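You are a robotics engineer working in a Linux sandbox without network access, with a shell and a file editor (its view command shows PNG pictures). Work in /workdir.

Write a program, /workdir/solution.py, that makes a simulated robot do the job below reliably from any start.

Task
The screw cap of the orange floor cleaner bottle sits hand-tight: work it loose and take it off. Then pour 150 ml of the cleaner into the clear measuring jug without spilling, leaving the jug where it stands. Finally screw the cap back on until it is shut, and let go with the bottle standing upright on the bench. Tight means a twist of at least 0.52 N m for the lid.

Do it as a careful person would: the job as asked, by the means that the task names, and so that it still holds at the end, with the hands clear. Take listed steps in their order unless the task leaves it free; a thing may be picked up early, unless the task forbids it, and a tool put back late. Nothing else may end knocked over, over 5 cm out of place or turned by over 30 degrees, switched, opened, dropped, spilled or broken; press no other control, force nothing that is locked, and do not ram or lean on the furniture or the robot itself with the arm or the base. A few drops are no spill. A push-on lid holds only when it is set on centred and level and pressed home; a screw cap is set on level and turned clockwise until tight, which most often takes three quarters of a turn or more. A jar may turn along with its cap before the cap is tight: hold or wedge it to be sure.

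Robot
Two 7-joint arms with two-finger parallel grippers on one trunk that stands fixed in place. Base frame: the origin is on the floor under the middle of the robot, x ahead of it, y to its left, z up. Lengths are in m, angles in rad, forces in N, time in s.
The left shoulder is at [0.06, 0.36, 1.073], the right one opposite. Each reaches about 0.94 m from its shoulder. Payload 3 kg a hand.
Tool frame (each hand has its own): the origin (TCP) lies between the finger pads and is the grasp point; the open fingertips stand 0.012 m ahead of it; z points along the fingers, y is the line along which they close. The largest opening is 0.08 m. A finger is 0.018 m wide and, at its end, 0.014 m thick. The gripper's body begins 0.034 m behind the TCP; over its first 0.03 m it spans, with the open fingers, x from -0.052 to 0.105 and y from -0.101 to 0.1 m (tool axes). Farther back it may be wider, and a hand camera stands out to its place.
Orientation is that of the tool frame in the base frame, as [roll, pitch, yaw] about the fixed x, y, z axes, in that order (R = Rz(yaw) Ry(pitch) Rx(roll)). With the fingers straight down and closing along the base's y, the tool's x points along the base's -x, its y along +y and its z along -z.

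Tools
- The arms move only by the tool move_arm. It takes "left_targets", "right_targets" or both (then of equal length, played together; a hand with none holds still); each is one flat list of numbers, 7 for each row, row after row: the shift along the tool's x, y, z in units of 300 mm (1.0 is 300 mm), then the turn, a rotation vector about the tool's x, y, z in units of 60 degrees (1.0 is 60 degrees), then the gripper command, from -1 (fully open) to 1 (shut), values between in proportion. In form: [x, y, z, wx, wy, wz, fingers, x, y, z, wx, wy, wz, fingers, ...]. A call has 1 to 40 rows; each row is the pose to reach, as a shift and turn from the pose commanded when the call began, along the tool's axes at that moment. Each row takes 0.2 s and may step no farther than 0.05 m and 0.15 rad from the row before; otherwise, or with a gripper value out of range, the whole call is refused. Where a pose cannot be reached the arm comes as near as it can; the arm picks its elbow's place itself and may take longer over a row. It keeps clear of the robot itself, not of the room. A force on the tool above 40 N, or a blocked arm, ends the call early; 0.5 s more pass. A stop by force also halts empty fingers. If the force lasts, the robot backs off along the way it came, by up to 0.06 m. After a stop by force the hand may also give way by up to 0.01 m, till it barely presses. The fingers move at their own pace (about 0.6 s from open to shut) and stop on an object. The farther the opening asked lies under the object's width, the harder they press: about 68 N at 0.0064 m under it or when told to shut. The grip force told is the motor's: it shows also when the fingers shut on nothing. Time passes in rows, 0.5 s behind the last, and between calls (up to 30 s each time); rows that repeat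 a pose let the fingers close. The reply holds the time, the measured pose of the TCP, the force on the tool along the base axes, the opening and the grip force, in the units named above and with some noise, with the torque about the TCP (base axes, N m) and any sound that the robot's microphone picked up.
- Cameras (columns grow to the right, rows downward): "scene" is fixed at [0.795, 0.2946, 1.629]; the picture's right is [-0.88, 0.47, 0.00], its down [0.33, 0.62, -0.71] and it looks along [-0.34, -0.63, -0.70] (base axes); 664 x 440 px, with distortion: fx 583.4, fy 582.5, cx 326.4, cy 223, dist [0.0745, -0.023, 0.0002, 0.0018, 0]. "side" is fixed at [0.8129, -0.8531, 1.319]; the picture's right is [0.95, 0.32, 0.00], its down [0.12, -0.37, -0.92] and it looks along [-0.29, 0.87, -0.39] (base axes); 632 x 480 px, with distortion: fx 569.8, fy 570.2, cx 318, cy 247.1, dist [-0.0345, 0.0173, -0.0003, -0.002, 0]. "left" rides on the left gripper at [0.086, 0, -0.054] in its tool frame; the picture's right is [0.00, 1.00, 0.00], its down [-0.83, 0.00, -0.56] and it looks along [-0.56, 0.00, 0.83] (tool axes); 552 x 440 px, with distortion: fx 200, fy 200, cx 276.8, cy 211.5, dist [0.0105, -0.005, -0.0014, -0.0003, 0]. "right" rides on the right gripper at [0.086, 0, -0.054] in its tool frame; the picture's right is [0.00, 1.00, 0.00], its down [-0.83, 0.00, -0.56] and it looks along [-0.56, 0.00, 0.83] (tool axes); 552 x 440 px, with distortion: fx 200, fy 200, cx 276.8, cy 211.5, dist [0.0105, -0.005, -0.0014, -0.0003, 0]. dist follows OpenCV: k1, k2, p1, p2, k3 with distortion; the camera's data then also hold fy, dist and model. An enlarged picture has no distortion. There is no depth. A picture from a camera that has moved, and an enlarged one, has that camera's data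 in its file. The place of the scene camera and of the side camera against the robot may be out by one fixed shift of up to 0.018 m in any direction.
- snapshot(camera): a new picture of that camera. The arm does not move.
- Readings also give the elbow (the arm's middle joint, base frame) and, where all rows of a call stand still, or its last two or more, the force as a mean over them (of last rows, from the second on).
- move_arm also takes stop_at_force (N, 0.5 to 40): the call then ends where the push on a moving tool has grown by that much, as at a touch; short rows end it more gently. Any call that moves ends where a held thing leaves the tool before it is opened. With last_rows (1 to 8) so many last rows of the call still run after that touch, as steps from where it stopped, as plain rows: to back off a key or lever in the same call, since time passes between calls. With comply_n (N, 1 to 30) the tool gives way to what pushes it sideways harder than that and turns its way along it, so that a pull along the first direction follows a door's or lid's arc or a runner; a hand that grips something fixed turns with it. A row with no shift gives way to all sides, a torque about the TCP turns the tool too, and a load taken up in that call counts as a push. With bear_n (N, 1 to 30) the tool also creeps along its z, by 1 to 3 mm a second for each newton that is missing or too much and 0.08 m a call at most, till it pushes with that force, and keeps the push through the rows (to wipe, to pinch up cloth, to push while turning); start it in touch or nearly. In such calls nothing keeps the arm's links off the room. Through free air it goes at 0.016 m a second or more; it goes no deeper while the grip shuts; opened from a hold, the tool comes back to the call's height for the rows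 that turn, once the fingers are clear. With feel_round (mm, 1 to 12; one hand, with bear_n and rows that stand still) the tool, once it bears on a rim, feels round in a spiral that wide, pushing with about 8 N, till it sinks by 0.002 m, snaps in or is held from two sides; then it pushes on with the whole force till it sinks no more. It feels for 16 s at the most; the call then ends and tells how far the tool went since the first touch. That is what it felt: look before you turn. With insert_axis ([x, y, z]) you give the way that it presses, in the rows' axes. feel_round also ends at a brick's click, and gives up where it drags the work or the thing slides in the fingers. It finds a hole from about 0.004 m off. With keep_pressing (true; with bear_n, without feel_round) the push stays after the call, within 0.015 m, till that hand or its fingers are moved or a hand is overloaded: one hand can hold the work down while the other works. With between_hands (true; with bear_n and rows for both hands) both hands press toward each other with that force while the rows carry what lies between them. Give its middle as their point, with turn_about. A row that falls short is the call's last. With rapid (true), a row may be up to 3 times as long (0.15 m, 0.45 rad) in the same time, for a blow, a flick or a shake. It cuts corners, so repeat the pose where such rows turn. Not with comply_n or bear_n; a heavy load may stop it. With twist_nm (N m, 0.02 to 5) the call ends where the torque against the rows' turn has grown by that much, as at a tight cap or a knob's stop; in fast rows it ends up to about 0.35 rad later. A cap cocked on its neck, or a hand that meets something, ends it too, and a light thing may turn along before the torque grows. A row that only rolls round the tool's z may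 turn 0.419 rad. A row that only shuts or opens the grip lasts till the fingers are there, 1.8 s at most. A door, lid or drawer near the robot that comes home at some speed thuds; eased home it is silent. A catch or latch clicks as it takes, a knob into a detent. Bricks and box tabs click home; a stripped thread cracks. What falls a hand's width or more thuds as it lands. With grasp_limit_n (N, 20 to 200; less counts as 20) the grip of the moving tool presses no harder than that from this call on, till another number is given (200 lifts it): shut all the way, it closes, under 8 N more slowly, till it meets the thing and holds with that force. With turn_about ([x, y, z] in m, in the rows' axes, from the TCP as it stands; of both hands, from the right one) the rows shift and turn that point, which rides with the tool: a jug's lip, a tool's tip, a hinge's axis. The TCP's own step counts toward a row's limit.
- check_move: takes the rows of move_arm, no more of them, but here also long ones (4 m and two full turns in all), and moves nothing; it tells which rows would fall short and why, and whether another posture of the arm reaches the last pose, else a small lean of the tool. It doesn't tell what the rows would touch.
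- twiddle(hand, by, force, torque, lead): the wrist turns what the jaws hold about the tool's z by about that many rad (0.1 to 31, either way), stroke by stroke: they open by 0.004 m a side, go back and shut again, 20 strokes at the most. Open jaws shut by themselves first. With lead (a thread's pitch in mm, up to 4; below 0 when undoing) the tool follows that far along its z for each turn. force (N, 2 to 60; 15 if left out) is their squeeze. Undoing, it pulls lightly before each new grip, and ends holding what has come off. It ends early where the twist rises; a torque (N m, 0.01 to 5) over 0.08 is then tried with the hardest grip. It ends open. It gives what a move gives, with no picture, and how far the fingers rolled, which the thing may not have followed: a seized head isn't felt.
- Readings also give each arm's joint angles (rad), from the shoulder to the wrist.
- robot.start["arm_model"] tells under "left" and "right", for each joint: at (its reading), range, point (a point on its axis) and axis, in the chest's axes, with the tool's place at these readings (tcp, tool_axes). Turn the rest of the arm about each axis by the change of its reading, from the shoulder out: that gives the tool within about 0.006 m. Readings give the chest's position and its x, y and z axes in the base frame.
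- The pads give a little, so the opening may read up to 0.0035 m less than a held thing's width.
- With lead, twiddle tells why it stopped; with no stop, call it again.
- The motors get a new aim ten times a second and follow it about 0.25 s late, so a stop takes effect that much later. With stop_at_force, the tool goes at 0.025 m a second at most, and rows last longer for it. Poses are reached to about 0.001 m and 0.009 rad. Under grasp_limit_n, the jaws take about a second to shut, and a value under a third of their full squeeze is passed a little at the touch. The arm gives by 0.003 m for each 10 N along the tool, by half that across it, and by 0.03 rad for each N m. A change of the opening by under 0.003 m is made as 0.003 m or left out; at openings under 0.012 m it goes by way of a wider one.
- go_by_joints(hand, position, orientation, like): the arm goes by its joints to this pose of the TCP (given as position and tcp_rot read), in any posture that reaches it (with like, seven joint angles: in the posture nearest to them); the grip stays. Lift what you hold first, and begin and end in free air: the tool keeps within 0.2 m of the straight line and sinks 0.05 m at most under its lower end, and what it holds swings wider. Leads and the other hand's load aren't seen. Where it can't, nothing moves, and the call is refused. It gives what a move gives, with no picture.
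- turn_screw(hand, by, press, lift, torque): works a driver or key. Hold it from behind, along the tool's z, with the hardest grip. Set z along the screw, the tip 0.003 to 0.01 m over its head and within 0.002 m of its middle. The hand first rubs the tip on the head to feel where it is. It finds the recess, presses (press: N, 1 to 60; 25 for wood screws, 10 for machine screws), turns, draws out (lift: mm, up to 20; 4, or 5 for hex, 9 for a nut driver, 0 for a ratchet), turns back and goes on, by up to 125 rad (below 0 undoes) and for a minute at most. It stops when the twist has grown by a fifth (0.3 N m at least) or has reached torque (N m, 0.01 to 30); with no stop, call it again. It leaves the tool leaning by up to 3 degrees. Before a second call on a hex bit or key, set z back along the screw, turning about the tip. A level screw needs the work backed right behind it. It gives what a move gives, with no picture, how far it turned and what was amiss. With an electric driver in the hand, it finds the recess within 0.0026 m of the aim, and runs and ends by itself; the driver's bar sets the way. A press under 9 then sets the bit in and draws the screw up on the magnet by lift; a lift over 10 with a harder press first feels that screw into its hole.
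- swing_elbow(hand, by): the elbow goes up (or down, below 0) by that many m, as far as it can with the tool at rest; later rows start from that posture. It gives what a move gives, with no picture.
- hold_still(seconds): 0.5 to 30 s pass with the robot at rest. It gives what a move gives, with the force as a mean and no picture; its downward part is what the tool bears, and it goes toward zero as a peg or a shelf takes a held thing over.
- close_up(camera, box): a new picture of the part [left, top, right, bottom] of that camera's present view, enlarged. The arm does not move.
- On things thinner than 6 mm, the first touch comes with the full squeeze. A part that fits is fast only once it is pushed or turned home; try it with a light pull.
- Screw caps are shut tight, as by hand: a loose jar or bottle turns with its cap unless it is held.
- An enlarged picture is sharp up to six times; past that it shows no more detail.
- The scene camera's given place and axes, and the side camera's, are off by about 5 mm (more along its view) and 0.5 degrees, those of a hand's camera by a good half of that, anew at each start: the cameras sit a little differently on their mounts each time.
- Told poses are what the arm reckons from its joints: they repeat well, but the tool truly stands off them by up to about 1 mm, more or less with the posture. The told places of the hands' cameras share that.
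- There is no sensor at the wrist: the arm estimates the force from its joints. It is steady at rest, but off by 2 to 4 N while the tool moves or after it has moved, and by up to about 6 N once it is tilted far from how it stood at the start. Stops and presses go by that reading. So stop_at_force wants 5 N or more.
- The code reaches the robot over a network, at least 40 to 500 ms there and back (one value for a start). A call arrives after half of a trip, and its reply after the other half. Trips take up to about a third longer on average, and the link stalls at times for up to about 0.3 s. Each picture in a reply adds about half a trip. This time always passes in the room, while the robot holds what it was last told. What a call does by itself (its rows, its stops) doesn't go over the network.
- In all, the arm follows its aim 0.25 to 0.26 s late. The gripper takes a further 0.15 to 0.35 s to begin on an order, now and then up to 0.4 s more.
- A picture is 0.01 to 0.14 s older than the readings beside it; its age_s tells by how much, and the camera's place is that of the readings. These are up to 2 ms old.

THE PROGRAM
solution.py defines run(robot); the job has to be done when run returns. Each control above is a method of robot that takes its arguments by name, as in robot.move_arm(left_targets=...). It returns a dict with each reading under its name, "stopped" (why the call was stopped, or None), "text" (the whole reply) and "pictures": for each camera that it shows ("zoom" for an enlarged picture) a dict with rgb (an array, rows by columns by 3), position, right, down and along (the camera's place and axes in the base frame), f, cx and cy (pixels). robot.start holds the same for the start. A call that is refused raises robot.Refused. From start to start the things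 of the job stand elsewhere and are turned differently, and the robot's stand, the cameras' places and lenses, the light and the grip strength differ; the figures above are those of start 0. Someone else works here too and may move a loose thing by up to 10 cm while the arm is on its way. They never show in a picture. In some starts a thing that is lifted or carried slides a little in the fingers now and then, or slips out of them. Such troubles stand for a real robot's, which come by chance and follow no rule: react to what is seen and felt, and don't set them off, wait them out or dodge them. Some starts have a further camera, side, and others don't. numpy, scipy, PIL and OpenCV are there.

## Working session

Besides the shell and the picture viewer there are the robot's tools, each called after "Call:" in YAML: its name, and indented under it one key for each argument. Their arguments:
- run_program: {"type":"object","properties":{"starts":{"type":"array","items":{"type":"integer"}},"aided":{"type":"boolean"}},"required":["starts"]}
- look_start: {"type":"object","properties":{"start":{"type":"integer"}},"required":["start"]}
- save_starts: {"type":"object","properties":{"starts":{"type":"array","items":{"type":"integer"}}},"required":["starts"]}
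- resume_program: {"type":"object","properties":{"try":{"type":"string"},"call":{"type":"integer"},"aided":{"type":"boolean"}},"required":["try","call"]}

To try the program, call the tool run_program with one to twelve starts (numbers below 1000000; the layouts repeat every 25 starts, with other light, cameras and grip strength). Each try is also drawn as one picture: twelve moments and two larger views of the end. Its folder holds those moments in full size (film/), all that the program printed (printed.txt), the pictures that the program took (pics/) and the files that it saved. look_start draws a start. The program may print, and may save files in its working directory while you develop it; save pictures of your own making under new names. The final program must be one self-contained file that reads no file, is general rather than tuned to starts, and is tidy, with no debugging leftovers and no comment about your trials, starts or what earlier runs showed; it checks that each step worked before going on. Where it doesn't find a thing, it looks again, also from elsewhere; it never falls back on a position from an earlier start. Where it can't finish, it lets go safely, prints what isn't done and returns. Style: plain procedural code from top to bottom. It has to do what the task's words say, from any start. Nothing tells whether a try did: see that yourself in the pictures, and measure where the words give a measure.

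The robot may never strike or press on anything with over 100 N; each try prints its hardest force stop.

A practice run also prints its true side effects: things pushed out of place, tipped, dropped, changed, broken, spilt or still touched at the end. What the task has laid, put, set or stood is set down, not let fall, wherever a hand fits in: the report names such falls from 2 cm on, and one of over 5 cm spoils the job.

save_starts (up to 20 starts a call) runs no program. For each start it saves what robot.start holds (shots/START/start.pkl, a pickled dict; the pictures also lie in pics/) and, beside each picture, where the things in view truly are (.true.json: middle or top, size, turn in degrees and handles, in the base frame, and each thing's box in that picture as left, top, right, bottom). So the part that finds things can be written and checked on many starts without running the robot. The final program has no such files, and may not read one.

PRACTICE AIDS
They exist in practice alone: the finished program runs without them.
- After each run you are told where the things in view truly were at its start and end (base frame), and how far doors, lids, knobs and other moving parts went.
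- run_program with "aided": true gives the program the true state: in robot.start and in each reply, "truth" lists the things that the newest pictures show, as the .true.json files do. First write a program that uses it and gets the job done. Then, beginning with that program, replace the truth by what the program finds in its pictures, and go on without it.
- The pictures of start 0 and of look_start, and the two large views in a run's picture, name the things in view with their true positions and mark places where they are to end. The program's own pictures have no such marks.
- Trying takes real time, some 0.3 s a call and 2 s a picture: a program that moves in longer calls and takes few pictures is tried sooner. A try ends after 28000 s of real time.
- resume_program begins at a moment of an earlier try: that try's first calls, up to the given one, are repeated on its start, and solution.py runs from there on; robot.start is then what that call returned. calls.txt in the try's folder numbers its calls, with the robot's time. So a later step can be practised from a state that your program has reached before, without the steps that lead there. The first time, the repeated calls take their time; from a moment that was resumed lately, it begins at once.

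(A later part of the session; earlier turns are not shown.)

```bash
cd /workdir && cat src/c_see.py && cat src/d_find.py
```

```text
# ---------------------------------------------------------------- pictures

def project(view, points):
    ray = np.asarray(points, float) - view["position"]
    depth = np.maximum(ray @ view["axes"][:, 2], 0.01)
    return view["centre"] + view["f"] * (ray @ view["axes"][:, :2]) / depth[..., None]


def remounted(view, error):
    """The view from a camera that sits off its told place by a shift and a turn, in its own axes."""
    return dict(view, position=view["position"] + view["axes"] @ error[:3], axes=view["axes"] @ turn(error[3:]))


def as_view(picture):
    return dict(position=np.array(picture["position"]), f=picture["f"], centre=np.array([picture["cx"], picture["cy"]]),
                axes=np.array([picture["right"], picture["down"], picture["along"]]).T)


def learn_camera(robot, hand):
    """Note the camera's lens and mount, and its colour cast on the grey bench under it."""
    picture = robot.snapshot(camera=hand)["pictures"][hand]
    view = as_view(picture)
    size = np.array(picture["rgb"].shape[1::-1])
    bench = np.clip(project(view, grid([0.73, view["position"][1]], [0.07, 0.22], 0.01)), 0, size - 1).astype(int)
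    position, axes = chain(inverse(AIM[hand]), (view["position"], view["axes"]))
    CAMERA[hand] = dict(view, position=position, axes=axes, size=size, error=np.zeros(6),
                        white=np.median(picture["rgb"][bench[:, 1], bench[:, 0]], axis=0).astype(np.float32))


def look(robot, hand, point=None, radius=None):
    """A picture of the hand's camera: all of its view, or enlarged to radius around point."""
    camera = CAMERA[hand]
    middle = half = camera["size"] / 2
    if point is not None:
        local = AIM[hand][1].T @ (point - AIM[hand][0])
        depth = max((local - camera["position"]) @ camera["axes"][:, 2], 0.05)
        half = half * np.clip(camera["f"] * radius / depth / half[1], 1 / 6, 1)
        middle = np.clip(project(camera, local), half, camera["size"] - half)
    reply = robot.close_up(camera=hand, box=np.round(np.r_[middle - half, middle + half]).astype(int).tolist())
    picture = reply["pictures"]["zoom"]
    note(reply, hand)  #DEV
    colour = cv2.GaussianBlur(picture["rgb"].astype(np.float32), (0, 0), 1) / camera["white"]
    return remounted(dict(as_view(picture), colour=colour), camera["error"])


def grid(middle, span, step):
    """Places on the bench up to span from middle."""
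    xs, ys = (np.arange(-s, s + step / 2, step) for s in np.broadcast_to(span, 2))
    return np.stack(np.meshgrid(middle[0] + xs, middle[1] + ys, [BENCH_Z]), -1).reshape(-1, 3)


def sample(image, pixels, outside=0.0):
    """The image's values between its pixels."""
    flat = pixels.reshape(-1, 2).T[::-1]
    return map_coordinates(image, flat, order=1, cval=outside).reshape(pixels.shape[:-1])


def orangeness(view):
    """Near 0.7 on the bottle and its cap, under 0.4 on cardboard and floor, 0 on what is grey or pink."""
    red, green, blue = np.moveaxis(view["colour"], -1, 0) + 0.02
    return np.clip(np.log(red / green) - 2 * np.maximum(np.log(blue / green), 0), 0, 0.7)


# ---------------------------------------------------------------- outlines

def rings(profile):
    """A solid as a stack of rings."""
    angle = np.linspace(0, 2 * np.pi, 48, endpoint=False)
    z, a, b, power = np.asarray(profile, float).T[..., None]
    size = (np.abs(np.cos(angle)) ** power + np.abs(np.sin(angle)) ** power) ** (-1 / power)
    return np.stack([a * size * np.cos(angle), b * size * np.sin(angle), z + 0 * size], -1)


OPEN_BOTTLE = rings(BODY_PROFILE + NECK_PROFILE)
CAP = rings(CAP_PROFILE)
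SHUT_BOTTLE = np.concatenate([rings(BODY_PROFILE), CAP[:1] * 0.87 + CAP_SEAT_Z * UP, CAP + CAP_SEAT_Z * UP])


def outline(view, solid):
    """Marks on the solid's outline in the view, each between two of its points, with outward normals."""
    height, width = view["colour"].shape[:2]
    flat = project(view, solid.reshape(-1, 3))
    count = solid.shape[1]
    cover = np.zeros((height, width), np.uint8)
    sides = []
    for first in range(0, len(flat) - count, count):
        hull = first + cv2.convexHull(flat[first:first + 2 * count].astype(np.float32), returnPoints=False)[:, 0]
        cv2.fillConvexPoly(cover, np.round(flat[hull] * 16).astype(np.int32), 1, shift=4)
        sides.append(np.c_[hull, np.roll(hull, -1)])
    sides = np.concatenate(sides)
    along = flat[sides[:, 1]] - flat[sides[:, 0]]
    length = np.linalg.norm(along, axis=1) + 1e-9
    marks = np.minimum(np.ceil(length / 5), 80).astype(int)
    side = np.repeat(np.arange(len(sides)), marks)
    share = np.concatenate([(np.arange(n) + 0.5) / n for n in marks])[:, None]
    normal = (along[side] / length[side, None]) @ [[0, -1], [1, 0]]
    pixel = flat[sides[side, 0]] + share * along[side]
    free = sample(cover.astype(np.float32), pixel + 2 * normal, outside=1.0) < 0.5
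    return sides[side[free]], share[free], normal[free], np.minimum(length / marks, 5)[side[free]]


def marks_on(solid, sides, share):
    points = solid.reshape(-1, 3)
    return (1 - share) * points[sides[:, 0]] + share * points[sides[:, 1]]


def steepest_drop(image, pixel, normal, reach):
    """How far along each normal the image drops most steeply, and by how much."""
    steps = np.arange(-np.ceil(reach) - 3, np.ceil(reach) + 4)
    profile = sample(image, pixel[:, None] + steps[:, None] * normal[:, None], outside=np.nan)
    drop = np.nan_to_num(profile[:, :-4] - profile[:, 4:])
    best = 1 + np.argmax(drop[:, 1:-1] * (1 - 0.3 * (steps[3:-3] / steps[-3]) ** 2), axis=1)
    before, peak, after = (drop[np.arange(len(best)), best + k] for k in (-1, 0, 1))
    fine = np.clip(0.5 * (after - before) / np.maximum(2 * peak - before - after, 1e-6), -1, 1)
    return steps[2:-2][best] + fine, peak


def fit_outline(views, images, scene, guess, spread, reach, least_drop=0.12):
    """Fit values so that a solid's outline lies where the images drop.

    scene(values, view) gives the view as corrected and the solid. spread is how far each value may
    plausibly lie from its guess, reach how far off the outline may be at first (m).
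    Gives the values and the share of the outline that was confirmed.
    """
    guess, spread = np.array(guess, float), np.maximum(spread, 1e-7)
    values = guess.copy()
    for reach in np.geomspace(reach, 0.0015, 7):
        found = []
        for view, image in zip(views, images):
            seen, solid = scene(values, view)
            sides, share, normal, length = outline(seen, solid)
            points = marks_on(solid, sides, share)
            pixel = project(seen, points)
            size = np.linalg.norm(points - seen["position"], axis=1) / seen["f"]
            offset, drop = steepest_drop(image, pixel, normal, max(reach / np.median(np.r_[size, 0.001]), 2.5))
            found.append((view, sides, share, normal, pixel + offset[:, None] * normal, size, length, drop))
        size, length, drop = (np.concatenate([part[k] for part in found]) for k in (5, 6, 7))
        if (drop > least_drop).sum() < 10:
            return guess, 0.0

        def misfit(trial):
            gaps = []
            for view, sides, share, normal, target, *_ in found:
                seen, solid = scene(trial, view)
                gaps.append(((project(seen, marks_on(solid, sides, share)) - target) * normal).sum(1))
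            return np.concatenate(gaps) * size

        slope = np.stack([misfit(values + 0.01 * step) for step in np.diag(spread)], 1)
        slope = (slope - misfit(values)[:, None]) / 0.01
        slack = np.maximum(reach / 3, size)
        for _ in range(5):
            gap = misfit(values)
            weight = (drop > least_drop) * length / 20 / (slack ** 2 + gap ** 2)
            values += spread * np.linalg.solve(slope.T @ (weight[:, None] * slope) + np.eye(len(values)),
                                               (guess - values) / spread - slope.T @ (weight * gap))
    confirmed = (drop > least_drop) & (np.abs(misfit(values)) < 2 * slack)
    return values, float(length[confirmed].sum() / length.sum())


def fit_pose(views, solid, pose, shift, swing, reach, pivot=(0.0, 0.0, 0.0), mount=0.0):
    """Fit the pose of an orange solid, which may be off by shift and by swing about pivot, in its own axes.

    mount lets the camera's place be fitted too. Gives the pose, the share of the outline that was
    confirmed, and the camera's error.
    """
    def posed(values):
        spin = turn(values[3:6])
        return chain(pose, (values[:3] + pivot - spin @ pivot, spin))

    def scene(values, view):
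        position, axes = posed(values)
        return remounted(view, values[6:]), solid @ axes.T + position

    spread = np.r_[np.broadcast_to(shift, 3), np.broadcast_to(swing, 3), mount * np.repeat([0.003, 0.004], 3)]
    values, share = fit_outline(views, [orangeness(view) for view in views], scene, np.zeros(12), spread, reach)
    return posed(values), share, values[6:]


# ---------------------------------------------------------------- the things in a picture

def front_edge(view):
    """The x where the yellow floor gives way to the grey bench."""
    xs = np.arange(0.45, 0.76, 0.002)
    red, _, blue = np.moveaxis(view["colour"], -1, 0) + 0.02
    yellow = [np.median(sample(1 - blue / red, project(view, grid([x, -0.15], [0, 0.3], 0.01)))) for x in xs]
    return float(xs[2:-2][np.argmax(np.subtract(yellow[:-4], yellow[4:]))])


def spot_jug(view, places, slack):
    """Of the places, the one where faint edges best follow a jug's rim, foot and sides; and how well."""
    grey = np.log(view["colour"].mean(2) + 0.05)
    slope = (cv2.Sobel(grey, -1, 1, 0) + 1j * cv2.Sobel(grey, -1, 0, 1)) ** 2
    blur = max(1.2, slack * view["f"] / np.linalg.norm(places.mean(0) - view["position"]))
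    cos, sin, power = (cv2.GaussianBlur(part, (0, 0), blur) for part in (slope.real, slope.imag, np.abs(slope)))
    power += 2 * np.percentile(power, 30)
    power[cv2.dilate(orangeness(view), np.ones((5, 5))) > 0.25] = np.inf

    angle = np.linspace(0, 2 * np.pi, 32, endpoint=False)
    circle = np.c_[np.cos(angle), np.sin(angle), 0 * angle]
    foot, rim = JUG_FOOT_R * circle, JUG_RIM_R * circle + JUG_H * UP
    points = [places[:, None] + foot, places[:, None] + rim]
    tangents = [np.broadcast_to(np.cross(UP, circle), points[0].shape)] * 2
    eye = view["position"] - places
    cone = JUG_FOOT_R + (JUG_RIM_R - JUG_FOOT_R) * eye[:, 2] / JUG_H
    spread = np.arccos(np.minimum(cone / (np.hypot(eye[:, 0], eye[:, 1]) + 1e-6), 1))
    for side in (-spread, spread):
        bearing = np.arctan2(eye[:, 1], eye[:, 0]) + side
        out = np.c_[np.cos(bearing), np.sin(bearing), 0 * bearing][:, None]
        rise = (JUG_RIM_R - JUG_FOOT_R) * out + JUG_H * UP
        points.append(places[:, None] + JUG_FOOT_R * out + np.linspace(0.05, 0.95, 12)[:, None] * rise)
        tangents.append(np.broadcast_to(rise / JUG_H, points[-1].shape))
    points, tangents = np.concatenate(points, 1), np.concatenate(tangents, 1)
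    pixels = project(view, points)
    way = 2 * np.angle((project(view, points + 0.001 * tangents) - pixels) @ [1, 1j])
    score = -(sample(cos / power, pixels) * np.cos(way) + sample(sin / power, pixels) * np.sin(way)).mean(1)
    return places[score.argmax()], float(score.max())


def spot_bottle(view, places):
    """Of the places, the one where orange fills a standing bottle's middle and ends at its cap; and how well."""
    orange = np.clip((orangeness(view) - 0.35) / 0.25, 0, 1)
    inside = sample(orange, project(view, places[:, None] + np.linspace(0.01, 0.245, 24)[:, None] * UP))
    top = places + (CAP_SEAT_Z + CAP_H / 2) * UP
    sight = top - view["position"]
    across = np.cross(sight, UP)
    beyond = np.cross(across, sight)
    across, beyond = (v / (np.linalg.norm(v, axis=1, keepdims=True) + 1e-9) for v in (across, beyond))
    around = top[:, None] + 0.031 * np.stack([across, -across, beyond], 1)
    cap = top[:, None] + 0.012 * np.stack([across, -across, beyond], 1)
    score = (0.3 * inside[:, :16].mean(1) + 0.4 * inside[:, 16:].mean(1)
             + 0.3 * (sample(orange, project(view, cap)) - sample(orange, project(view, around))).mean(1))
    return places[score.argmax()], float(score.max())


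def spot_cap(view, places):
    """Of the places, the one where a patch of orange has the cap's size; and how well."""
    orange = np.clip((orangeness(view) - 0.3) / 0.25, 0, 1)
    angle = np.linspace(0, 2 * np.pi, 12, endpoint=False)
    circle = np.c_[np.cos(angle), np.sin(angle), 0 * angle] @ view["axes"].T
    middle = places[:, None] + 0.014 * UP
    score = (sample(orange, project(view, middle + 0.011 * circle)).mean(1)
             - sample(orange, project(view, middle + 0.029 * circle)).mean(1))
    return places[score.argmax()], float(score.max())


def fit_standing(view, solid, guesses, reach):
    """The best fit of a thing that stands on the bench, from any of the guessed poses."""
    fits = [fit_pose([view], solid, guess, [reach, reach, 0.002], [0, 0, 0.5], reach) for guess in guesses]
    pose, share, _ = max(fits, key=lambda fit: fit[1])
    return upright(pose[0], (yaw_of(pose) + np.pi / 2) % np.pi - np.pi / 2), share


def liquid(jug, depth):
    top = JUG_FLOOR_R + JUG_TAPER * depth
    return rings([(0, JUG_FLOOR_R, JUG_FLOOR_R, 2), (depth, top, top, 2)]) + jug + JUG_FLOOR_Z * UP


def millilitres(depth):
    flare = JUG_TAPER * depth
    return 1e6 * np.pi * depth * (JUG_FLOOR_R ** 2 + JUG_FLOOR_R * flare + flare ** 2 / 3)


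def read_jug(view, empty, jug):
    """How much the jug holds (ml), by what has grown dark since the picture of it empty."""
    dark = np.log((empty["colour"][..., 0] + 0.02) / (view["colour"][..., 0] + 0.02))
    dark = np.clip(dark - np.median(dark), 0, 0.6)
    blue = np.log((view["colour"][..., 2] + 0.02) / (empty["colour"][..., 2] + 0.02))
    wet = (dark > 0.25) & (dark + blue - np.median(blue) > 0.1)
    depths = np.arange(0.0, 0.05, 0.002)
    areas = []
    for depth in depths:
        cover = np.zeros(dark.shape, np.uint8)
        cv2.fillConvexPoly(cover, cv2.convexHull(project(view, liquid(jug, depth).reshape(-1, 3)).astype(np.int32)), 1)
        areas.append((cover.sum(), dark[cover > 0].sum() - 0.25 * cover.sum(), wet[cover > 0].sum()))
    area, gain, wet_area = np.array(areas, float).T
    if wet_area[-1] < 0.5 * area[0] and gain.max() < 0.1 * area[0]:
        return 25 * wet_area[-1] / area[0]
    guess = [*jug, max(depths[gain.argmax()], 0.004)]
    values, share = fit_outline([view], [dark], lambda values, view: (view, liquid(values[:3], values[3])),
                                guess, [0.008, 0.008, 0.004, 0.008], 0.006)
    log("level", guess[3], values[:3] - jug, values[3], share, millilitres(values[3]))  #DEV
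    return millilitres(max(values[3], 0.002))
```

```bash
cd /workdir && cat src/e_job.py
```

```text
# ---------------------------------------------------------------- finding the things

def bench_places(edge, step):
    return grid([edge + 0.18, 0.0], [0.17, 0.62], step)


def sight_jug(robot, hand, guess):
    """The jug's place from a close look around guess, or None."""
    view = look(robot, hand, above(guess, JUG_H / 2), 0.14)
    place, _ = spot_jug(view, grid(guess, 0.024, 0.003), 0.002)
    place, score = spot_jug(view, grid(place, 0.004, 0.001), 0.001)
    log("jug", place, score, off("jug", place))  #DEV
    return place if score > 0.42 else None


def find_jug(robot, hand, edge, viewpoints):
    for viewpoint in viewpoints:
        travel(robot, hand, *viewpoint)
        view = look(robot, hand)
        places = bench_places(edge, 0.005)
        for _ in range(3):
            guess, score = spot_jug(view, places, 0.003)
            log("jug?", guess, score)  #DEV
            place = sight_jug(robot, hand, guess)
            if place is not None:
                return place
            places = places[np.linalg.norm(places - guess, axis=1) > 0.04]
    raise Trouble("the jug is not to be seen")


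def sight_bottle(robot, bottle, solid=SHUT_BOTTLE):
    """The standing bottle's pose from a close look where it should be, or None."""
    view = look(robot, "left", above(bottle[0], 0.17), 0.14)
    pose, share = fit_standing(view, solid, [bottle], 0.012)
    log("bottle", pose[0], yaw_of(pose), share, off("bottle", pose))  #DEV
    return pose if share > 0.6 else None


def find_bottle(robot, edge):
    """Look for the standing bottle from where the left hand is, then from other places."""
    for y in (None, 0.22, 0.45, 0.02):
        if y is not None:
            rise(robot, "left", 0.36)
            travel(robot, "left", [0.58, y, 1.2], tool_axes(0.0, 1.4))
        guess, score = spot_bottle(look(robot, "left"), bench_places(edge, 0.006))
        log("bottle?", guess, score)  #DEV
        if score > 0.5:
            view = look(robot, "left", above(guess, 0.14), 0.2)
            pose, share = fit_standing(view, SHUT_BOTTLE, [upright(guess, k * np.pi / 4) for k in range(4)], 0.02)
            log("bottle", pose[0], yaw_of(pose), share, off("bottle", pose))  #DEV
            if share > 0.65:
                return pose
    raise Trouble("the bottle is not to be seen standing on the bench")


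def find_cap(robot, edge, guess):
    """Look for the cap on the bench, from over where it should be and then from other places."""
    for place, heading in ((guess, -1.5), ([edge + 0.12, 0.3], -1.5), ([edge + 0.05, 0.1], 0.0), ([edge, 0.1], 1.2)):
        rise(robot, "left", 0.31)
        travel(robot, "left", above(place, 0.33), tool_axes(heading, DOWN))
        seen, score = spot_cap(look(robot, "left"), bench_places(edge, 0.004))
        log("cap?", seen, score)  #DEV
        if score > 0.7:
            return seen
    raise Trouble("the cap is not to be seen on the bench")


def sight_cap(robot, guess):
    """The place of the cap standing on the bench, from a close look, or None."""
    pose, share = fit_standing(look(robot, "left", above(guess, CAP_H / 2), 0.06), CAP, [upright(guess)], 0.012)
    log("cap", pose[0], share, off("cap", pose))  #DEV
    return pose[0] if share > 0.75 else None


def seat_of(bottle):
    return bottle[0] + CAP_SEAT_Z * bottle[1][:, 2]


def look_from_both_sides(robot, seat):
    views = []
    rise(robot, "left", 0.31)
    for heading in (1.2, -1.2):
        travel(robot, "left", above(seat, 0.31), tool_axes(heading, DOWN))
        views.append(look(robot, "left", above(seat, 0.195), 0.1))
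    return views


def fit_neck(views, bottle, solid):
    """The bottle's pose, exact at its neck, and the error of the camera's mount, which two sides give away."""
    pose, share, error = fit_pose(views, solid, bottle, [0.006, 0.006, 0.0003], [0.008, 0.008, 0.1], 0.008,
                                  pivot=CAP_SEAT_Z * UP, mount=1.0)
    log("neck", seat_of(pose), lean_of(pose), share, error, off("bottle", pose))  #DEV
    if share < 0.5:
        raise Trouble("the bottle's neck is not where it should be")
    return pose, error


def fit_cap_on_neck(views, seat):
    """The middle of the cap's lower rim, if the cap is on the neck or rests on its mouth; else None."""
    pose, share, _ = max((fit_pose(views, CAP, (seat + lift * UP, np.eye(3)), 0.005, 0.0, 0.007)
                          for lift in (0.001, 0.02)), key=lambda fit: fit[1])
    log("onneck", pose[0], share, off("cap", pose))  #DEV
    return pose[0] if share > 0.5 and pose[0][2] > seat[2] - 0.004 else None


def survey(robot):
    """Look the bench over; gives its front edge, the jug's place and the bottle's pose."""
    for hand in ("right", "left") if AIM["left"][0][1] > 0.2 else ("left", "right"):
        travel(robot, hand, [0.6, 0.22 if hand == "left" else -0.25, 1.2], tool_axes(0.0, 1.4))
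        learn_camera(robot, hand)
    edge = front_edge(look(robot, "right"))
    log("edge", edge)  #DEV
    jug = find_jug(robot, "right", edge, [([x, y, 1.2], tool_axes(0.0, 1.4))
                                          for x, y in ((0.6, -0.25), (0.68, -0.05), (0.68, -0.45))])
    return edge, jug, find_bottle(robot, edge)


# ---------------------------------------------------------------- the bottle

def turn_right_hand_level(robot):
    """Bring the right arm into the posture, fingers level and camera up, in which it can pour."""
    travel(robot, "right", [0.6, -0.25, 1.2], tool_axes(0.0, 1.4))
    angles = Rotation.from_matrix(tool_axes(-0.8, BODY_GRIP_PITCH, np.pi)).as_euler("xyz")
    reply = read_pose(robot.go_by_joints(hand="right", position=[0.55, -0.35, 1.12], orientation=angles.tolist(),
                                         like=[1.0, 0.6, -0.8, 2.1, -1.6, 0.95, -0.5]), "right")
    if reply["stopped"]:
        raise Trouble(f"the right arm was stopped: {reply['stopped']}")


def station_for(edge, jug):
    """Where both hands reach the bottle, clear of the jug."""
    return above([edge + 0.085, np.clip(jug[1] + 0.3, 0.1, 0.23)])


def cap_grasp(bottle):
    """The left hand's pose on the shut cap; the farther off it is, the more the hand leans."""
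    out = bottle[0] - LEFT_SHOULDER
    pitch = np.interp(np.linalg.norm(out), [0.745, 0.746, 0.8, 0.85, 0.9, 0.93], np.radians([90, 80, 70, 57, 42, 33]))
    return above(bottle[0], CAP_SEAT_Z + CAP_H / 2 + 0.001), tool_axes(heading_of(out), pitch)


def draw_back(robot, hand, distance):
    position, axes = AIM[hand]
    travel(robot, hand, position - distance * axes[:, 2] + 0.3 * distance * np.hypot(*axes[:2, 2]) * UP, step=0.02)


def take_by_cap(robot, bottle):
    """Shut the left hand on the cap, looking on the way. Gives the bottle's pose, or None with the hand clear."""
    for distance in (0.09, 0.045):
        position, axes = cap_grasp(bottle)
        hover = position - distance * axes[:, 2] + 0.3 * distance * np.hypot(*axes[:2, 2]) * UP
        if distance > 0.05:
            rise(robot, "left", 0.34)
            travel(robot, "left", above(hover, max(0.34, hover[2] - BENCH_Z)), axes)
        travel(robot, "left", hover, axes)
        bottle = sight_bottle(robot, bottle)
        if bottle is None:
            return None
    position, _ = cap_grasp(bottle)
    if not move(robot, "left", position, step=0.008, stop_at_force=8)["stopped"]:
        seen = sight_bottle(robot, bottle)
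        if seen is not None and apart(seen[0], position) < 0.008 and holds_cap(robot, HARD_N):
            return seen
    set_fingers(robot, "left", OPEN)
    draw_back(robot, "left", 0.08)
    return None


def carry_by_cap(robot, bottle, station):
    """Carry the bottle just over the bench to the station, turn it as far as the wrist allows, and let go."""
    turnable = np.pi if AIM["left"][1][2, 2] < -0.99 else 0.4
    yaw = yaw_of(bottle)
    goals = [upright(bottle[0], yaw, 0.013), upright([bottle[0][0], max(bottle[0][1], station[1])], yaw, 0.013),
             upright(station, yaw, 0.013), upright(station, yaw - np.clip(yaw, -turnable, turnable), 0.013)]
    grip = chain(inverse(bottle), AIM["left"])
    for goal in goals:
        if move(robot, "left", *chain(goal, grip), step=0.015)["stopped"]:
            break
    else:
        feel_down(robot, "left", 0.018, 6)
    bottle = chain(AIM["left"], inverse(grip))
    set_fingers(robot, "left", OPEN)
    draw_back(robot, "left", 0.08)
    return upright(bottle[0], yaw_of(bottle))


def body_grasp(bottle):
    return chain(bottle, (BODY_GRIP, tool_axes(0.0, BODY_GRIP_PITCH, np.pi)))


def still_there(robot, bottle):
    seen = sight_bottle(robot, bottle)
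    return seen is not None and apart(seen[0], bottle[0]) < 0.006


def take_by_body(robot, bottle):
    """Shut the right hand on the bottle's flat sides, the left watching. Tells whether it holds it."""
    position, axes = body_grasp(bottle)
    back = -ahead(yaw_of(bottle))
    travel(robot, "right", position + 0.17 * back + 0.15 * UP, axes)
    travel(robot, "right", position + 0.08 * back)
    if (still_there(robot, bottle) and not move(robot, "right", position, step=0.01, stop_at_force=8)["stopped"]
            and still_there(robot, bottle) and holds_body(robot)):
        GRIP["right"] = chain(inverse(bottle), AIM["right"])
        return True
    set_fingers(robot, "right", OPEN)
    travel(robot, "right", position + 0.09 * back, step=0.02)
    travel(robot, "right", position + 0.17 * back + 0.15 * UP)
    return False


def secure_bottle(robot, edge, jug, bottle):
    """Stand the bottle at the station and take it in the right hand; gives its pose."""
    station = station_for(edge, jug)
    for _ in range(10):
        if apart(bottle[0], station) < 0.02 and abs(yaw_of(bottle)) < 0.15:
            rise(robot, "left", 0.31)
            travel(robot, "left", above(bottle[0], 0.31), tool_axes(1.2, DOWN))
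            bottle = sight_bottle(robot, bottle)
            if bottle is not None and take_by_body(robot, bottle):
                return bottle
            bottle = None
        else:
            bottle = take_by_cap(robot, bottle)
            if bottle is not None:
                bottle = sight_bottle(robot, carry_by_cap(robot, bottle, station))
        if bottle is None:
            bottle = find_bottle(robot, edge)
    raise Trouble("the bottle could not be brought into the right hand")


def held_bottle():
    return chain(AIM["right"], inverse(GRIP["right"]))


def carry_bottle(robot, bottle):
    travel(robot, "right", *chain(bottle, GRIP["right"]), step=0.025)


def sight_grip(robot):
    """Look how the open bottle lies in the right hand; tells whether it is still held about its middle."""
    bottle = held_bottle()
    view = look(robot, "left", bottle[0] + 0.11 * bottle[1][:, 2], 0.19)
    pose, share, _ = max((fit_pose([view], OPEN_BOTTLE, chain(bottle, (-slid * UP, np.eye(3))), [0.005, 0.001, 0.01],
                                   [0.005, 0.1, 0.02], 0.015, pivot=GRIP["right"][0] + slid * UP)
                          for slid in (0.0, 0.02, 0.04, 0.06, 0.08)), key=lambda fit: fit[1])
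    log("grip", chain(inverse(pose), AIM["right"])[0], turn_between(bottle[1], pose[1]), share, off("held", pose))  #DEV
    if share < 0.4:
        raise Trouble("the bottle is not to be seen in the right hand")
    GRIP["right"] = chain(inverse(pose), AIM["right"])
    return GRIP["right"][0][2] < BODY_GRIP[2] + 0.02


def stand_by(robot, station):
    """The left hand to where it sees the bottle's flat side at the station."""
    rise(robot, "left", 0.34)
    travel(robot, "left", above(station + [0.02, 0.22, 0.0], 0.36), tool_axes(-1.5, 1.0))


def grip_anew(robot):
    """Let the bottle settle on the bench and take it again; gives its pose."""
    bottle = upright(held_bottle()[0], yaw_of(held_bottle()))
    set_fingers(robot, "right", OPEN)
    travel(robot, "right", *body_grasp(bottle), step=0.01, swing=0.05)
    bottle = sight_bottle(robot, bottle, OPEN_BOTTLE)
    if bottle is None:
        raise Trouble("the bottle does not stand between the right hand's fingers")
    travel(robot, "right", *body_grasp(bottle), step=0.01, swing=0.05)
    if not holds_body(robot):
        raise Trouble("the right hand finds no bottle")
    GRIP["right"] = chain(inverse(bottle), AIM["right"])
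    return bottle


def stand_bottle(robot, station):
    """Set the open bottle down at the station and hold it there; gives its pose."""
    stand_by(robot, station)
    for height in (CARRY_Z, 0.08):
        carry_bottle(robot, upright(station, 0.0, height))
        sight_grip(robot)
    travel(robot, "right", AIM["right"][0], GRIP["right"][1])
    if not feel_down(robot, "right", held_bottle()[0][2] - BENCH_Z + 0.015, 8):
        raise Trouble("the bottle does not meet the bench")
    return grip_anew(robot)


def lift_bottle(robot, station):
    """Lift the open bottle higher than the jug; where it slides, stand it down and take it anew."""
    stand_by(robot, station)
    for _ in range(4):
        move(robot, "right", AIM["right"][0] + 0.016 * UP, step=0.005)
        if not (holds_body(robot) and sight_grip(robot) and held_bottle()[0][2] > BENCH_Z + 0.008):
            feel_down(robot, "right", 0.018, 8)
            grip_anew(robot)
            continue
        carry_bottle(robot, upright(station, 0.0, CARRY_Z))
        if sight_grip(robot):
            return
        stand_bottle(robot, station)
    raise Trouble("the bottle keeps sliding in the right hand")


# ---------------------------------------------------------------- the cap

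def twiddle(robot, **how):
    """Turn the cap stroke by stroke; tells why that ended."""
    return read_pose(robot.twiddle(hand="left", force=30, **how), "left")["stopped"] or ""


def unwind(robot):
    """Roll the left wrist, fingers down, back to the middle of its range."""
    roll = robot.hold_still(seconds=0.5)["left_joint angles"][6]
    position, axes = AIM["left"]
    shares = np.linspace(0, 1, int(abs(roll) / 0.13) + 2)[1:]
    play(robot, "left", [(position, axes @ turn(share * roll * UP)) for share in shares])


def reach_round_cap(robot, rim):
    """Lower the open left hand round the cap on the bottle; tells whether it got there."""
    travel(robot, "left", rim + 0.055 * UP, tool_axes(-0.6, DOWN))
    return not move(robot, "left", rim + CAP_GRIP_Z * UP, step=0.008, stop_at_force=8)["stopped"]


def leave_cap(robot):
    """Open the left hand over the bottle and take it up."""
    set_fingers(robot, "left", OPEN)
    rise(robot, "left", 0.31, step=0.02)
    unwind(robot)


def study_cap(robot, bottle):
    """Calibrate the left camera on the shut cap, from far and near; gives the bottle's pose and the cap's rim."""
    views = look_from_both_sides(robot, seat_of(bottle))
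    bottle, _ = fit_neck(views, bottle, SHUT_BOTTLE)
    reach_round_cap(robot, seat_of(bottle))
    near = look(robot, "left", above(bottle[0], 0.22), 0.06)
    bottle, CAMERA["left"]["error"] = fit_neck(views + [near], bottle, SHUT_BOTTLE)
    rim = fit_cap_on_neck([remounted(view, CAMERA["left"]["error"]) for view in views], seat_of(bottle))
    if rim is None:
        raise Trouble("the cap is not to be seen on the bottle")
    return bottle, rim


def unscrew(robot, rim):
    """Work the cap loose and lift it off the neck; tells whether the hand still has it."""
    for _ in range(4):
        if reach_round_cap(robot, rim) and holds_cap(robot, HARD_N):
            move(robot, "left", AIM["left"][0], AIM["left"][1] @ turn(-0.7 * UP), swing=0.08)
            if ("come off" in twiddle(robot, by=-14, lead=-3) and holds_cap(robot)
                    and carry_cap(robot, above(rim, 0.275), step=0.006)):
                unwind(robot)
                return True
        leave_cap(robot)
        rim = fit_cap_on_neck(look_from_both_sides(robot, rim), above(rim, CAP_SEAT_Z))
        if rim is None:
            return False
    raise Trouble("the cap does not come off")


def carry_cap(robot, position, axes=None, step=0.03):
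    """Tells whether the cap arrived in the hand; if not, the hand is left open."""
    if not move(robot, "left", position, axes, step)["stopped"] and holds_cap(robot):
        return True
    set_fingers(robot, "left", OPEN)
    return False


def lay_cap(robot, spot):
    """Set the cap down on the bench."""
    if (carry_cap(robot, above(spot, AIM["left"][0][2] - BENCH_Z), tool_axes(-1.5, DOWN))
            and carry_cap(robot, above(spot, 0.04))):
        feel_down(robot, "left", 0.028, 5)
        set_fingers(robot, "left", OPEN)
    rise(robot, "left", 0.1)


def pick_cap(robot, guess):
    """Take the cap up from the bench; tells whether the hand has it."""
    rise(robot, "left", 0.31)
    travel(robot, "left", above(guess, 0.31), tool_axes(-1.5, DOWN))
    travel(robot, "left", above(guess, 0.09))
    place = sight_cap(robot, guess)
    if place is None:
        return False
    travel(robot, "left", above(place, 0.045))
    place = sight_cap(robot, place)
    if place is None:
        return False
    move(robot, "left", above(place, CAP_GRIP_Z), step=0.006, stop_at_force=8)
    holds_cap(robot)
    return carry_cap(robot, above(place, 0.04), step=0.01)


def set_cap_on(robot, seat):
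    """Carry the cap to the neck and slide it on, centred and level, however it lies in the fingers."""
    if not carry_cap(robot, above(AIM["left"][0], 0.285)):
        return
    for _ in range(3):
        if not carry_cap(robot, above(seat, 0.285), tool_axes(-0.6, DOWN)):
            return
        cap = (AIM["left"][0] - CAP_GRIP_Z * UP, turn(-0.6 * UP))
        cap, share, _ = fit_pose([look(robot, "left", cap[0] + 0.008 * UP, 0.05)], CAP, cap, [0.003, 0.0003, 0.004],
                                 [0.005, 0.15, 0], 0.008, pivot=CAP_GRIP_Z * UP)
        log("inhand", cap[0] - AIM["left"][0], lean_of(cap), share, off("cap", cap))  #DEV
        grip = chain(inverse(cap), AIM["left"])
        on_neck = chain(upright(seat, yaw_of(cap), CAP_SEAT_Z), grip)
        if not carry_cap(robot, on_neck[0] + 0.028 * UP, on_neck[1], step=0.005):
            return
        feel_down(robot, "left", 0.03, 6)
        if AIM["left"][0][2] > on_neck[0][2] + 0.008:
            log("ONRIM")  #DEV
            play(robot, "left", [AIM["left"]] * 2, bear_n=8, feel_round=4)
        if AIM["left"][0][2] < on_neck[0][2] + 0.008:
            return
        move(robot, "left", above(AIM["left"][0], 0.285), step=0.01)
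    raise Trouble("the cap does not slide onto the neck")


def fetch_cap(robot, edge, jug, bottle, cap):
    """Find the cap on the bench and take it up, with the bottle standing; gives the bottle's pose and the cap's place.

    bottle is None while it is in the air. A cap that lies too near its station is first laid aside.
    """
    station = station_for(edge, jug)
    for _ in range(6):
        cap = find_cap(robot, edge, cap)
        if cap[1] < station[1] + 0.125:
            if bottle is not None:
                bottle = None
                lift_bottle(robot, station)
                carry_bottle(robot, tipped(jug, 0))
            if pick_cap(robot, cap):
                cap = station + CAP_SPOT
                lay_cap(robot, cap)
            continue
        if bottle is None:
            bottle = stand_bottle(robot, station)
            bottle, _ = fit_neck(look_from_both_sides(robot, seat_of(bottle)), bottle, OPEN_BOTTLE)
        if pick_cap(robot, cap):
            return bottle, cap
    raise Trouble("the cap cannot be taken up from the bench")


def close_bottle(robot, edge, jug, cap, shut_height):
    """Stand the bottle down and screw the cap on till it is tight and as low as when it was shut."""
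    bottle = rim = None
    tight = False
    for _ in range(14):
        if rim is None:
            bottle, cap = fetch_cap(robot, edge, jug, bottle, cap)
            set_cap_on(robot, seat_of(bottle))
        elif tight:
            tight = False
            if unscrew(robot, rim):
                set_cap_on(robot, seat_of(bottle))
        elif reach_round_cap(robot, rim):
            if rim[2] < shut_height + 0.008:
                tight = "rose" in twiddle(robot, by=16, lead=3, torque=TIGHT_NM)
            elif holds_cap(robot):
                set_cap_on(robot, seat_of(bottle))
        leave_cap(robot)
        rim = fit_cap_on_neck(look_from_both_sides(robot, seat_of(bottle)), seat_of(bottle))
        if tight and rim is not None and rim[2] < shut_height + 0.0015:
            return upright(rim)
    raise Trouble("the cap does not go back on tight")


# ---------------------------------------------------------------- pouring

def tipped(jug, degrees):
    """The bottle's pose when it is tipped that far to its left, with its lip over the jug."""
    heading = heading_of(jug - RIGHT_SHOULDER) - np.radians(50)
    axes = turn(-np.radians(degrees) * ahead(heading)) @ turn(heading * UP)
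    short = np.interp(degrees, [0, 40, 55, 75, 90], [0.08, 0.06, 0.03, 0.02, 0.016])
    height = np.interp(degrees, [0, 40, 55, 75, 85, 95], [CARRY_Z + LIP[2], 0.345, 0.275, 0.195, 0.18, 0.172])
    return above(jug, height) - short * ahead(heading + np.pi / 2) - axes @ LIP, axes


def tip_through(robot, jug, angles):
    reply = play(robot, "right", [chain(tipped(jug, angle), GRIP["right"]) for angle in angles])
    if reply["stopped"]:
        raise Trouble(f"the right hand was stopped over the jug: {reply['stopped']}")


def tip(robot, jug, degrees, pace=2.5):
    """Tip the bottle on or back to that angle, by pace degrees a row."""
    now = np.degrees(lean_of(held_bottle()))
    tip_through(robot, jug, np.linspace(now, degrees, int(abs(degrees - now) / pace) + 2)[1:])


def watch_pose(edge, jug, high):
    """The left hand's pose, within its reach, from which it sees the jug from above its rim or from its side."""
    x = np.clip(jug[0], edge + 0.09, edge + 0.14)
    eye = above([x, max(jug[1] + 0.25, LEFT_SHOULDER[1] - np.sqrt(0.82 ** 2 - (x - LEFT_SHOULDER[0]) ** 2))])
    if high:
        return above(eye, 0.36), tool_axes(heading_of(jug - eye), 0.9)
    return above(eye, 0.1 + 0.4 * apart(jug, eye)), tool_axes(heading_of(jug - eye), 0.55)


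def come_to_jug(robot, edge, jug):
    """Both hands to the jug, wherever it stands by now, with the bottle well held; gives the jug's place."""
    for _ in range(6):
        carry_bottle(robot, tipped(jug, 0))
        rise(robot, "left", 0.34)
        travel(robot, "left", *watch_pose(edge, jug, True))
        seen = sight_jug(robot, "left", jug)
        if seen is None or apart(seen, jug) > 0.015:
            position, axes = AIM["left"]
            jug = find_jug(robot, "left", edge, [(position + [x, y, 0.0], axes) for x, y in ((0, 0.05), (-0.1, 0.1), (0, 0.2))])
            stand_by(robot, station_for(edge, jug))
        elif not sight_grip(robot):
            stand_bottle(robot, station_for(edge, jug))
            lift_bottle(robot, station_for(edge, jug))
        else:
            travel(robot, "left", *watch_pose(edge, jug, False))
            return jug
    raise Trouble("the bottle cannot be brought over the jug")


def jug_picture(robot, jug):
    robot.hold_still(seconds=0.5)
    return look(robot, "left", above(jug, 0.02), 0.06)


def tip_till_it_runs(robot, jug):
    """Tip the bottle, watching it and the jug, till the first of the cleaner shows.

    Gives that angle and a picture of the empty jug; or None, where the jug or the bottle has shifted.
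    """
    empty = None
    for degrees in np.r_[35, 55, 62, 68:84:3, 84.5:110:1.5]:
        seen = sight_jug(robot, "left", jug)
        if seen is None or apart(seen, jug) > 0.025 or (degrees > 35 and not sight_grip(robot)):
            return None
        tip(robot, jug, degrees, pace=2.5 if degrees < 60 else 1.0)
        if degrees < 60:
            empty = jug_picture(robot, jug)
        elif read_jug(jug_picture(robot, jug), empty, jug) > 0.5:
            return degrees, empty
    raise Trouble("nothing comes out of the bottle")


def dose(robot, jug, degrees, empty):
    """Keep a thin stream running till the dose is near, then top it up in short dips; gives the ml."""
    poured = flow = 0.0
    while poured + 1.5 * flow < DOSE_ML - 12 and degrees < 120:
        if flow < 5:
            degrees += 0.5
            tip(robot, jug, degrees)
        before, poured = poured, read_jug(jug_picture(robot, jug), empty, jug)
        flow = max(poured - before, 0)
        log("pour", degrees, poured)  #DEV
    tip(robot, jug, degrees - 4)
    for _ in range(20):
        robot.hold_still(seconds=2)
        before, poured = poured, read_jug(jug_picture(robot, jug), empty, jug)
        log("back", poured, degrees)  #DEV
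        if poured > DOSE_ML - 3:
            break
        degrees += 0.3 * (poured < before + 3) + (poured - before) / 50
        tip_through(robot, jug, degrees - np.r_[2.5, 1, np.zeros(int(np.clip((DOSE_ML - poured) / 2, 3, 8))), 2, 4])
    return poured


def pour(robot, edge, jug):
    """Pour the dose and right the bottle again; gives the jug's place and the ml."""
    for _ in range(4):
        jug = come_to_jug(robot, edge, jug)
        try:
            running = tip_till_it_runs(robot, jug)
            if running is not None:
                return jug, dose(robot, jug, *running)
        finally:
            tip(robot, jug, 0)
            look(robot, "left", above(jug, 0.06), 0.1)  #DEV
    raise Trouble("the jug and the bottle do not stay in place")


# ---------------------------------------------------------------- the job

def let_go(robot, station):
    """Set down whatever the hands hold and take them away."""
    try:
        if FINGERS["left"] == SHUT and holds_cap(robot):
            feel_down(robot, "left", AIM["left"][0][2] - BENCH_Z - 0.013, 6)
        set_fingers(robot, "left", OPEN)
        rise(robot, "left", 0.4)
        if FINGERS["right"] == SHUT:
            if holds_body(robot) and held_bottle()[0][2] > BENCH_Z + 0.1:
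                stand_by(robot, station)
                carry_bottle(robot, upright(station, 0.0, CARRY_Z))
            feel_down(robot, "right", AIM["right"][0][2] - BENCH_Z - 0.09, 8)
            set_fingers(robot, "right", OPEN)
            draw_back(robot, "right", 0.1)
    except (Trouble, robot.Refused) as trouble:
        print(f"The hands could not be cleared: {trouble}.")


def run(robot):
    for hand in ("left", "right"):
        read_pose(robot.start, hand)
        FINGERS[hand] = OPEN
    undone = ["take the cap off", f"pour {DOSE_ML:.0f} ml", "screw the cap back on"]
    edge = jug = None
    try:
        edge, jug, bottle = survey(robot)
        turn_right_hand_level(robot)
        bottle = secure_bottle(robot, edge, jug, bottle)

        bottle, rim = study_cap(robot, bottle)
        cap = bottle[0] + CAP_SPOT
        if unscrew(robot, rim):
            lay_cap(robot, cap)
        undone.remove("take the cap off")

        lift_bottle(robot, bottle[0])
        try:
            jug, poured = pour(robot, edge, jug)
            print(f"The jug holds {poured:.0f} ml.")
            log("POURED", poured)  #DEV
            if abs(poured - DOSE_ML) < 15:
                undone.remove(f"pour {DOSE_ML:.0f} ml")
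        except Trouble as trouble:
            print(f"Pouring failed: {trouble}.")
            log("TROUBLE", trouble)  #DEV

        bottle = close_bottle(robot, edge, jug, cap, rim[2])
        undone.remove("screw the cap back on")
        set_fingers(robot, "right", OPEN)
        draw_back(robot, "right", 0.12)
        if sight_bottle(robot, bottle) is None:
            undone.append("leave the bottle standing")
        rise(robot, "left", 0.42)
    except (Trouble, robot.Refused) as trouble:
        print(f"Stopped: {trouble}.")
        log("TROUBLE", trouble)  #DEV
        let_go(robot, None if jug is None else station_for(edge, jug))
    print("Not done: " + ", ".join(undone) + "." if undone else "Done.")
```

```bash
cd /workdir && cat src/z_dev.py; cat off.py; cat t_head.py; cat sm.py; cat vw.py; ls runs | tail -30
```

```text
import builtins, pickle, sys
_T = {}
_N = [0]
def log(*a):
    if len(a) == 2 and isinstance(a[1], dict) and a[0] in ("left", "right"):
        h, r = a
        for t in r.get("truth", []): _T[t["name"]] = t
        s = "%s t=%.0f p=%s F=%s Tz=%.2f w=%.4f q=%s %s" % (h[0].upper(), r["t"], np.round(AIM[h][0], 4).tolist(), r[h + "_contact_force"], r[h + "_wrist_torque"][2], r[h + "_width"], np.round(r[h + "_joint angles"], 1).tolist(), (r.get("stopped") or "")[:110])
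        extra = {k: v for k, v in r.items() if k in ("heard", "fingers rolled", "strokes")}
        if extra: s += " EXTRA " + str(extra)
    else:
        s = "# %d " % _N[0] + " ".join(str(np.round(x, 4).tolist()) if isinstance(x, (np.ndarray, float, np.floating)) else str(x) for x in a)
    with open("log.txt", "a") as f: builtins.print(s, file=f)
def note(reply, hand):
    fresh = []
    for t in reply.get("truth", []):
        _T[t["name"]] = t; fresh.append(t["name"])
    _N[0] += 1
    keep = {k: v for k, v in _T.items() if k in ("lid", "floor cleaner bottle", "measuring jug")}
    pic = dict(next(iter(reply["pictures"].values())))
    pic["png"] = cv2.imencode(".png", pic.pop("rgb"))[1]
    tag = sys._getframe(2).f_code.co_name
    pickle.dump({"pic": pic, "truth": keep, "fresh": fresh, "aim": dict(AIM), "hand": hand, "camera": CAMERA[hand], "caller": sys._getframe(3).f_code.co_name}, open("p%03d_%s.pkl" % (_N[0], tag), "wb"))
def off(kind, x):
    t = _T.get({"jug": "measuring jug", "cap": "lid", "heldcap": "lid"}.get(kind, "floor cleaner bottle"))
    if t is None: return ""
    c = np.array(t["centre"]); mm = lambda v: np.round(v * 1000, 1).tolist()
    if kind == "jug": return "OFF %s" % mm((x - c + 0.0165 * ahead(np.radians(t["yaw"])))[:2])
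    mid = x[0] + x[1][:, 2] * (0.012 if "cap" in kind else 0.124)
    return "OFF %s yaw %.0f tilt %.1f/%s" % (mm(mid - c), (np.degrees(yaw_of(x)) - t["yaw"] + 90) % 180 - 90, np.degrees(lean_of(x)), t["tilt"])
# offline access to the program's parts
import numpy as np,cv2,geo,data,glob
from mont import mont
for _f in ('a_head','b_move','c_see','d_find','e_job'): exec(open(f'/workdir/src/{_f}.py').read())
np.set_printoptions(suppress=True,precision=4,linewidth=170)
LOG=[]
def log(*a): LOG.append(a)
def off(*a): return ''
def jugaxis(t): return above(np.array(t['centre'])-.0165*ahead(np.radians(t['yaw'])),0)
def viewof(d,raw=False):
    p=d['pic']; c=d['camera']; v=dict(as_view(p),colour=cv2.GaussianBlur(p['rgb'].astype(np.float32),(0,0),1)/c['white'],d=d)
    return v if raw else remounted(v,c['error'])
def pic(run,n,raw=False): return viewof(data.load(glob.glob(f'/workdir/runs/{run}/p{n:03d}_*.pkl')[0]),raw)
def pics(run,tag,raw=False): return [viewof(d,raw) for d in data.find(run,tag)]
def image(view):
    im=np.clip(view['colour'][:,:,::-1]*150,0,255).astype(np.uint8).copy(); cv2.putText(im,view['d']['file'].split('runs/')[1][:-4],(3,16),0,0.6,(0,255,255),1); return im
def draw(view,solid,im=None,col=(0,255,0)):
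    if im is None: im=image(view)
    s,sh,n,l=outline(view,solid)
    for u in project(view,marks_on(solid,s,sh)): cv2.circle(im,tuple(np.round(u*8).astype(int).tolist()),6,col,-1,cv2.LINE_AA,3)
    return im

def lid(robot, tag):
    r = robot.snapshot(camera="left")
    t = [t for t in r["truth"] if t["name"] == "lid"]
    print(tag, np.round((np.array(t[0]["centre"]) - AIM["left"][0]) * 1000, 1) if t else None, t[0]["tilt"] if t else None, t[0]["yaw"] if t else None, "z", round(AIM["left"][0][2] - 0.76, 4))

def begin(robot, left=SHUT):
    for hand in ("left", "right"):
        read_pose(robot.start, hand)
        FINGERS[hand] = SHUT
    FINGERS["left"] = left
    return AIM["left"][0].copy(), AIM["left"][1].copy()
import sys,re,glob,numpy as np
for r in sys.argv[1:]:
    L=open(r+'/log.txt').read().splitlines(); out=[]; on=None
    for l in L:
        w=l.split()
        o=re.search(r'OFF (\[[^]]*\])',l); o=o.group(1).replace(' ','') if o else ''
        if l[0]=='#':
            k=w[2]
            if k=='edge': out.append('edge '+w[3])
            if k=='pour' and on is None and float(w[4])>.5: on=w[3]; out.append('onset '+on)
            if k=='POURED': out.append('%.0fml'%float(w[3]))
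            if k in('ONRIM','TROUBLE','ODD'): out.append(' '.join(w[1:]))
            if k=='inhand': out.append('inhand'+o)
            if k=='neck': out.append('neck'+o)
            if k=='onneck': out.append('z%.1f/%.2f'%(float(w[5][:-1])*1000-988,float(w[6])))
            if k=='bottle' and float(w[7])<.7: out.append('%s:bottle%.2f%s'%(w[1],float(w[7]),o))
            if k=='jug' and float(w[6])<.5: out.append('%s:jug%.2f%s'%(w[1],float(w[6]),o))
            if k=='cap' and float(w[6])<.9: out.append('%s:cap%.2f%s'%(w[1],float(w[6]),o))
            if k=='grip' and float(w[9])<.6: out.append('%s:grip%.2f%s'%(w[1],float(w[9]),o))
        else:
            if 'left the tool' in l: out.append('%s-LOST@%s'%(l[0],re.search(r'p=(\[[^]]*\])',l).group(1).replace(' ','')))
            elif 'heard' in l: out.append(l[0]+'-heard:'+l.split("'heard':")[1])
            m=re.search(r"rolled': ([-\d.]+)",l)
            if m: out.append('roll%.1f'%float(m.group(1)))
            if re.search('blocked|overload|40 N|exceed',l): out.append('STOP '+l[-110:])
    print(r.split('/')[-1],' '.join(out))
from off import *; import sys
run=sys.argv[1]; ims=[image(pic(run,int(n))) for n in sys.argv[2:]]
mont(ims,'v/a.png',min(4,len(ims)),400,320)
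012_start0
012_start3
012_start4
013_start4
014_start11
014_start5
014_start6
014_start7
014_start8
014_start9
015_start5
016_start5
017_start5
018_start1
018_start17
018_start18
018_start2
018_start21
018_start5
018_start8
018_start9
019_start5
020_start5
021_start17
022_start17
023_start17
024_start17
025_start8
026_start5
027_start21
```

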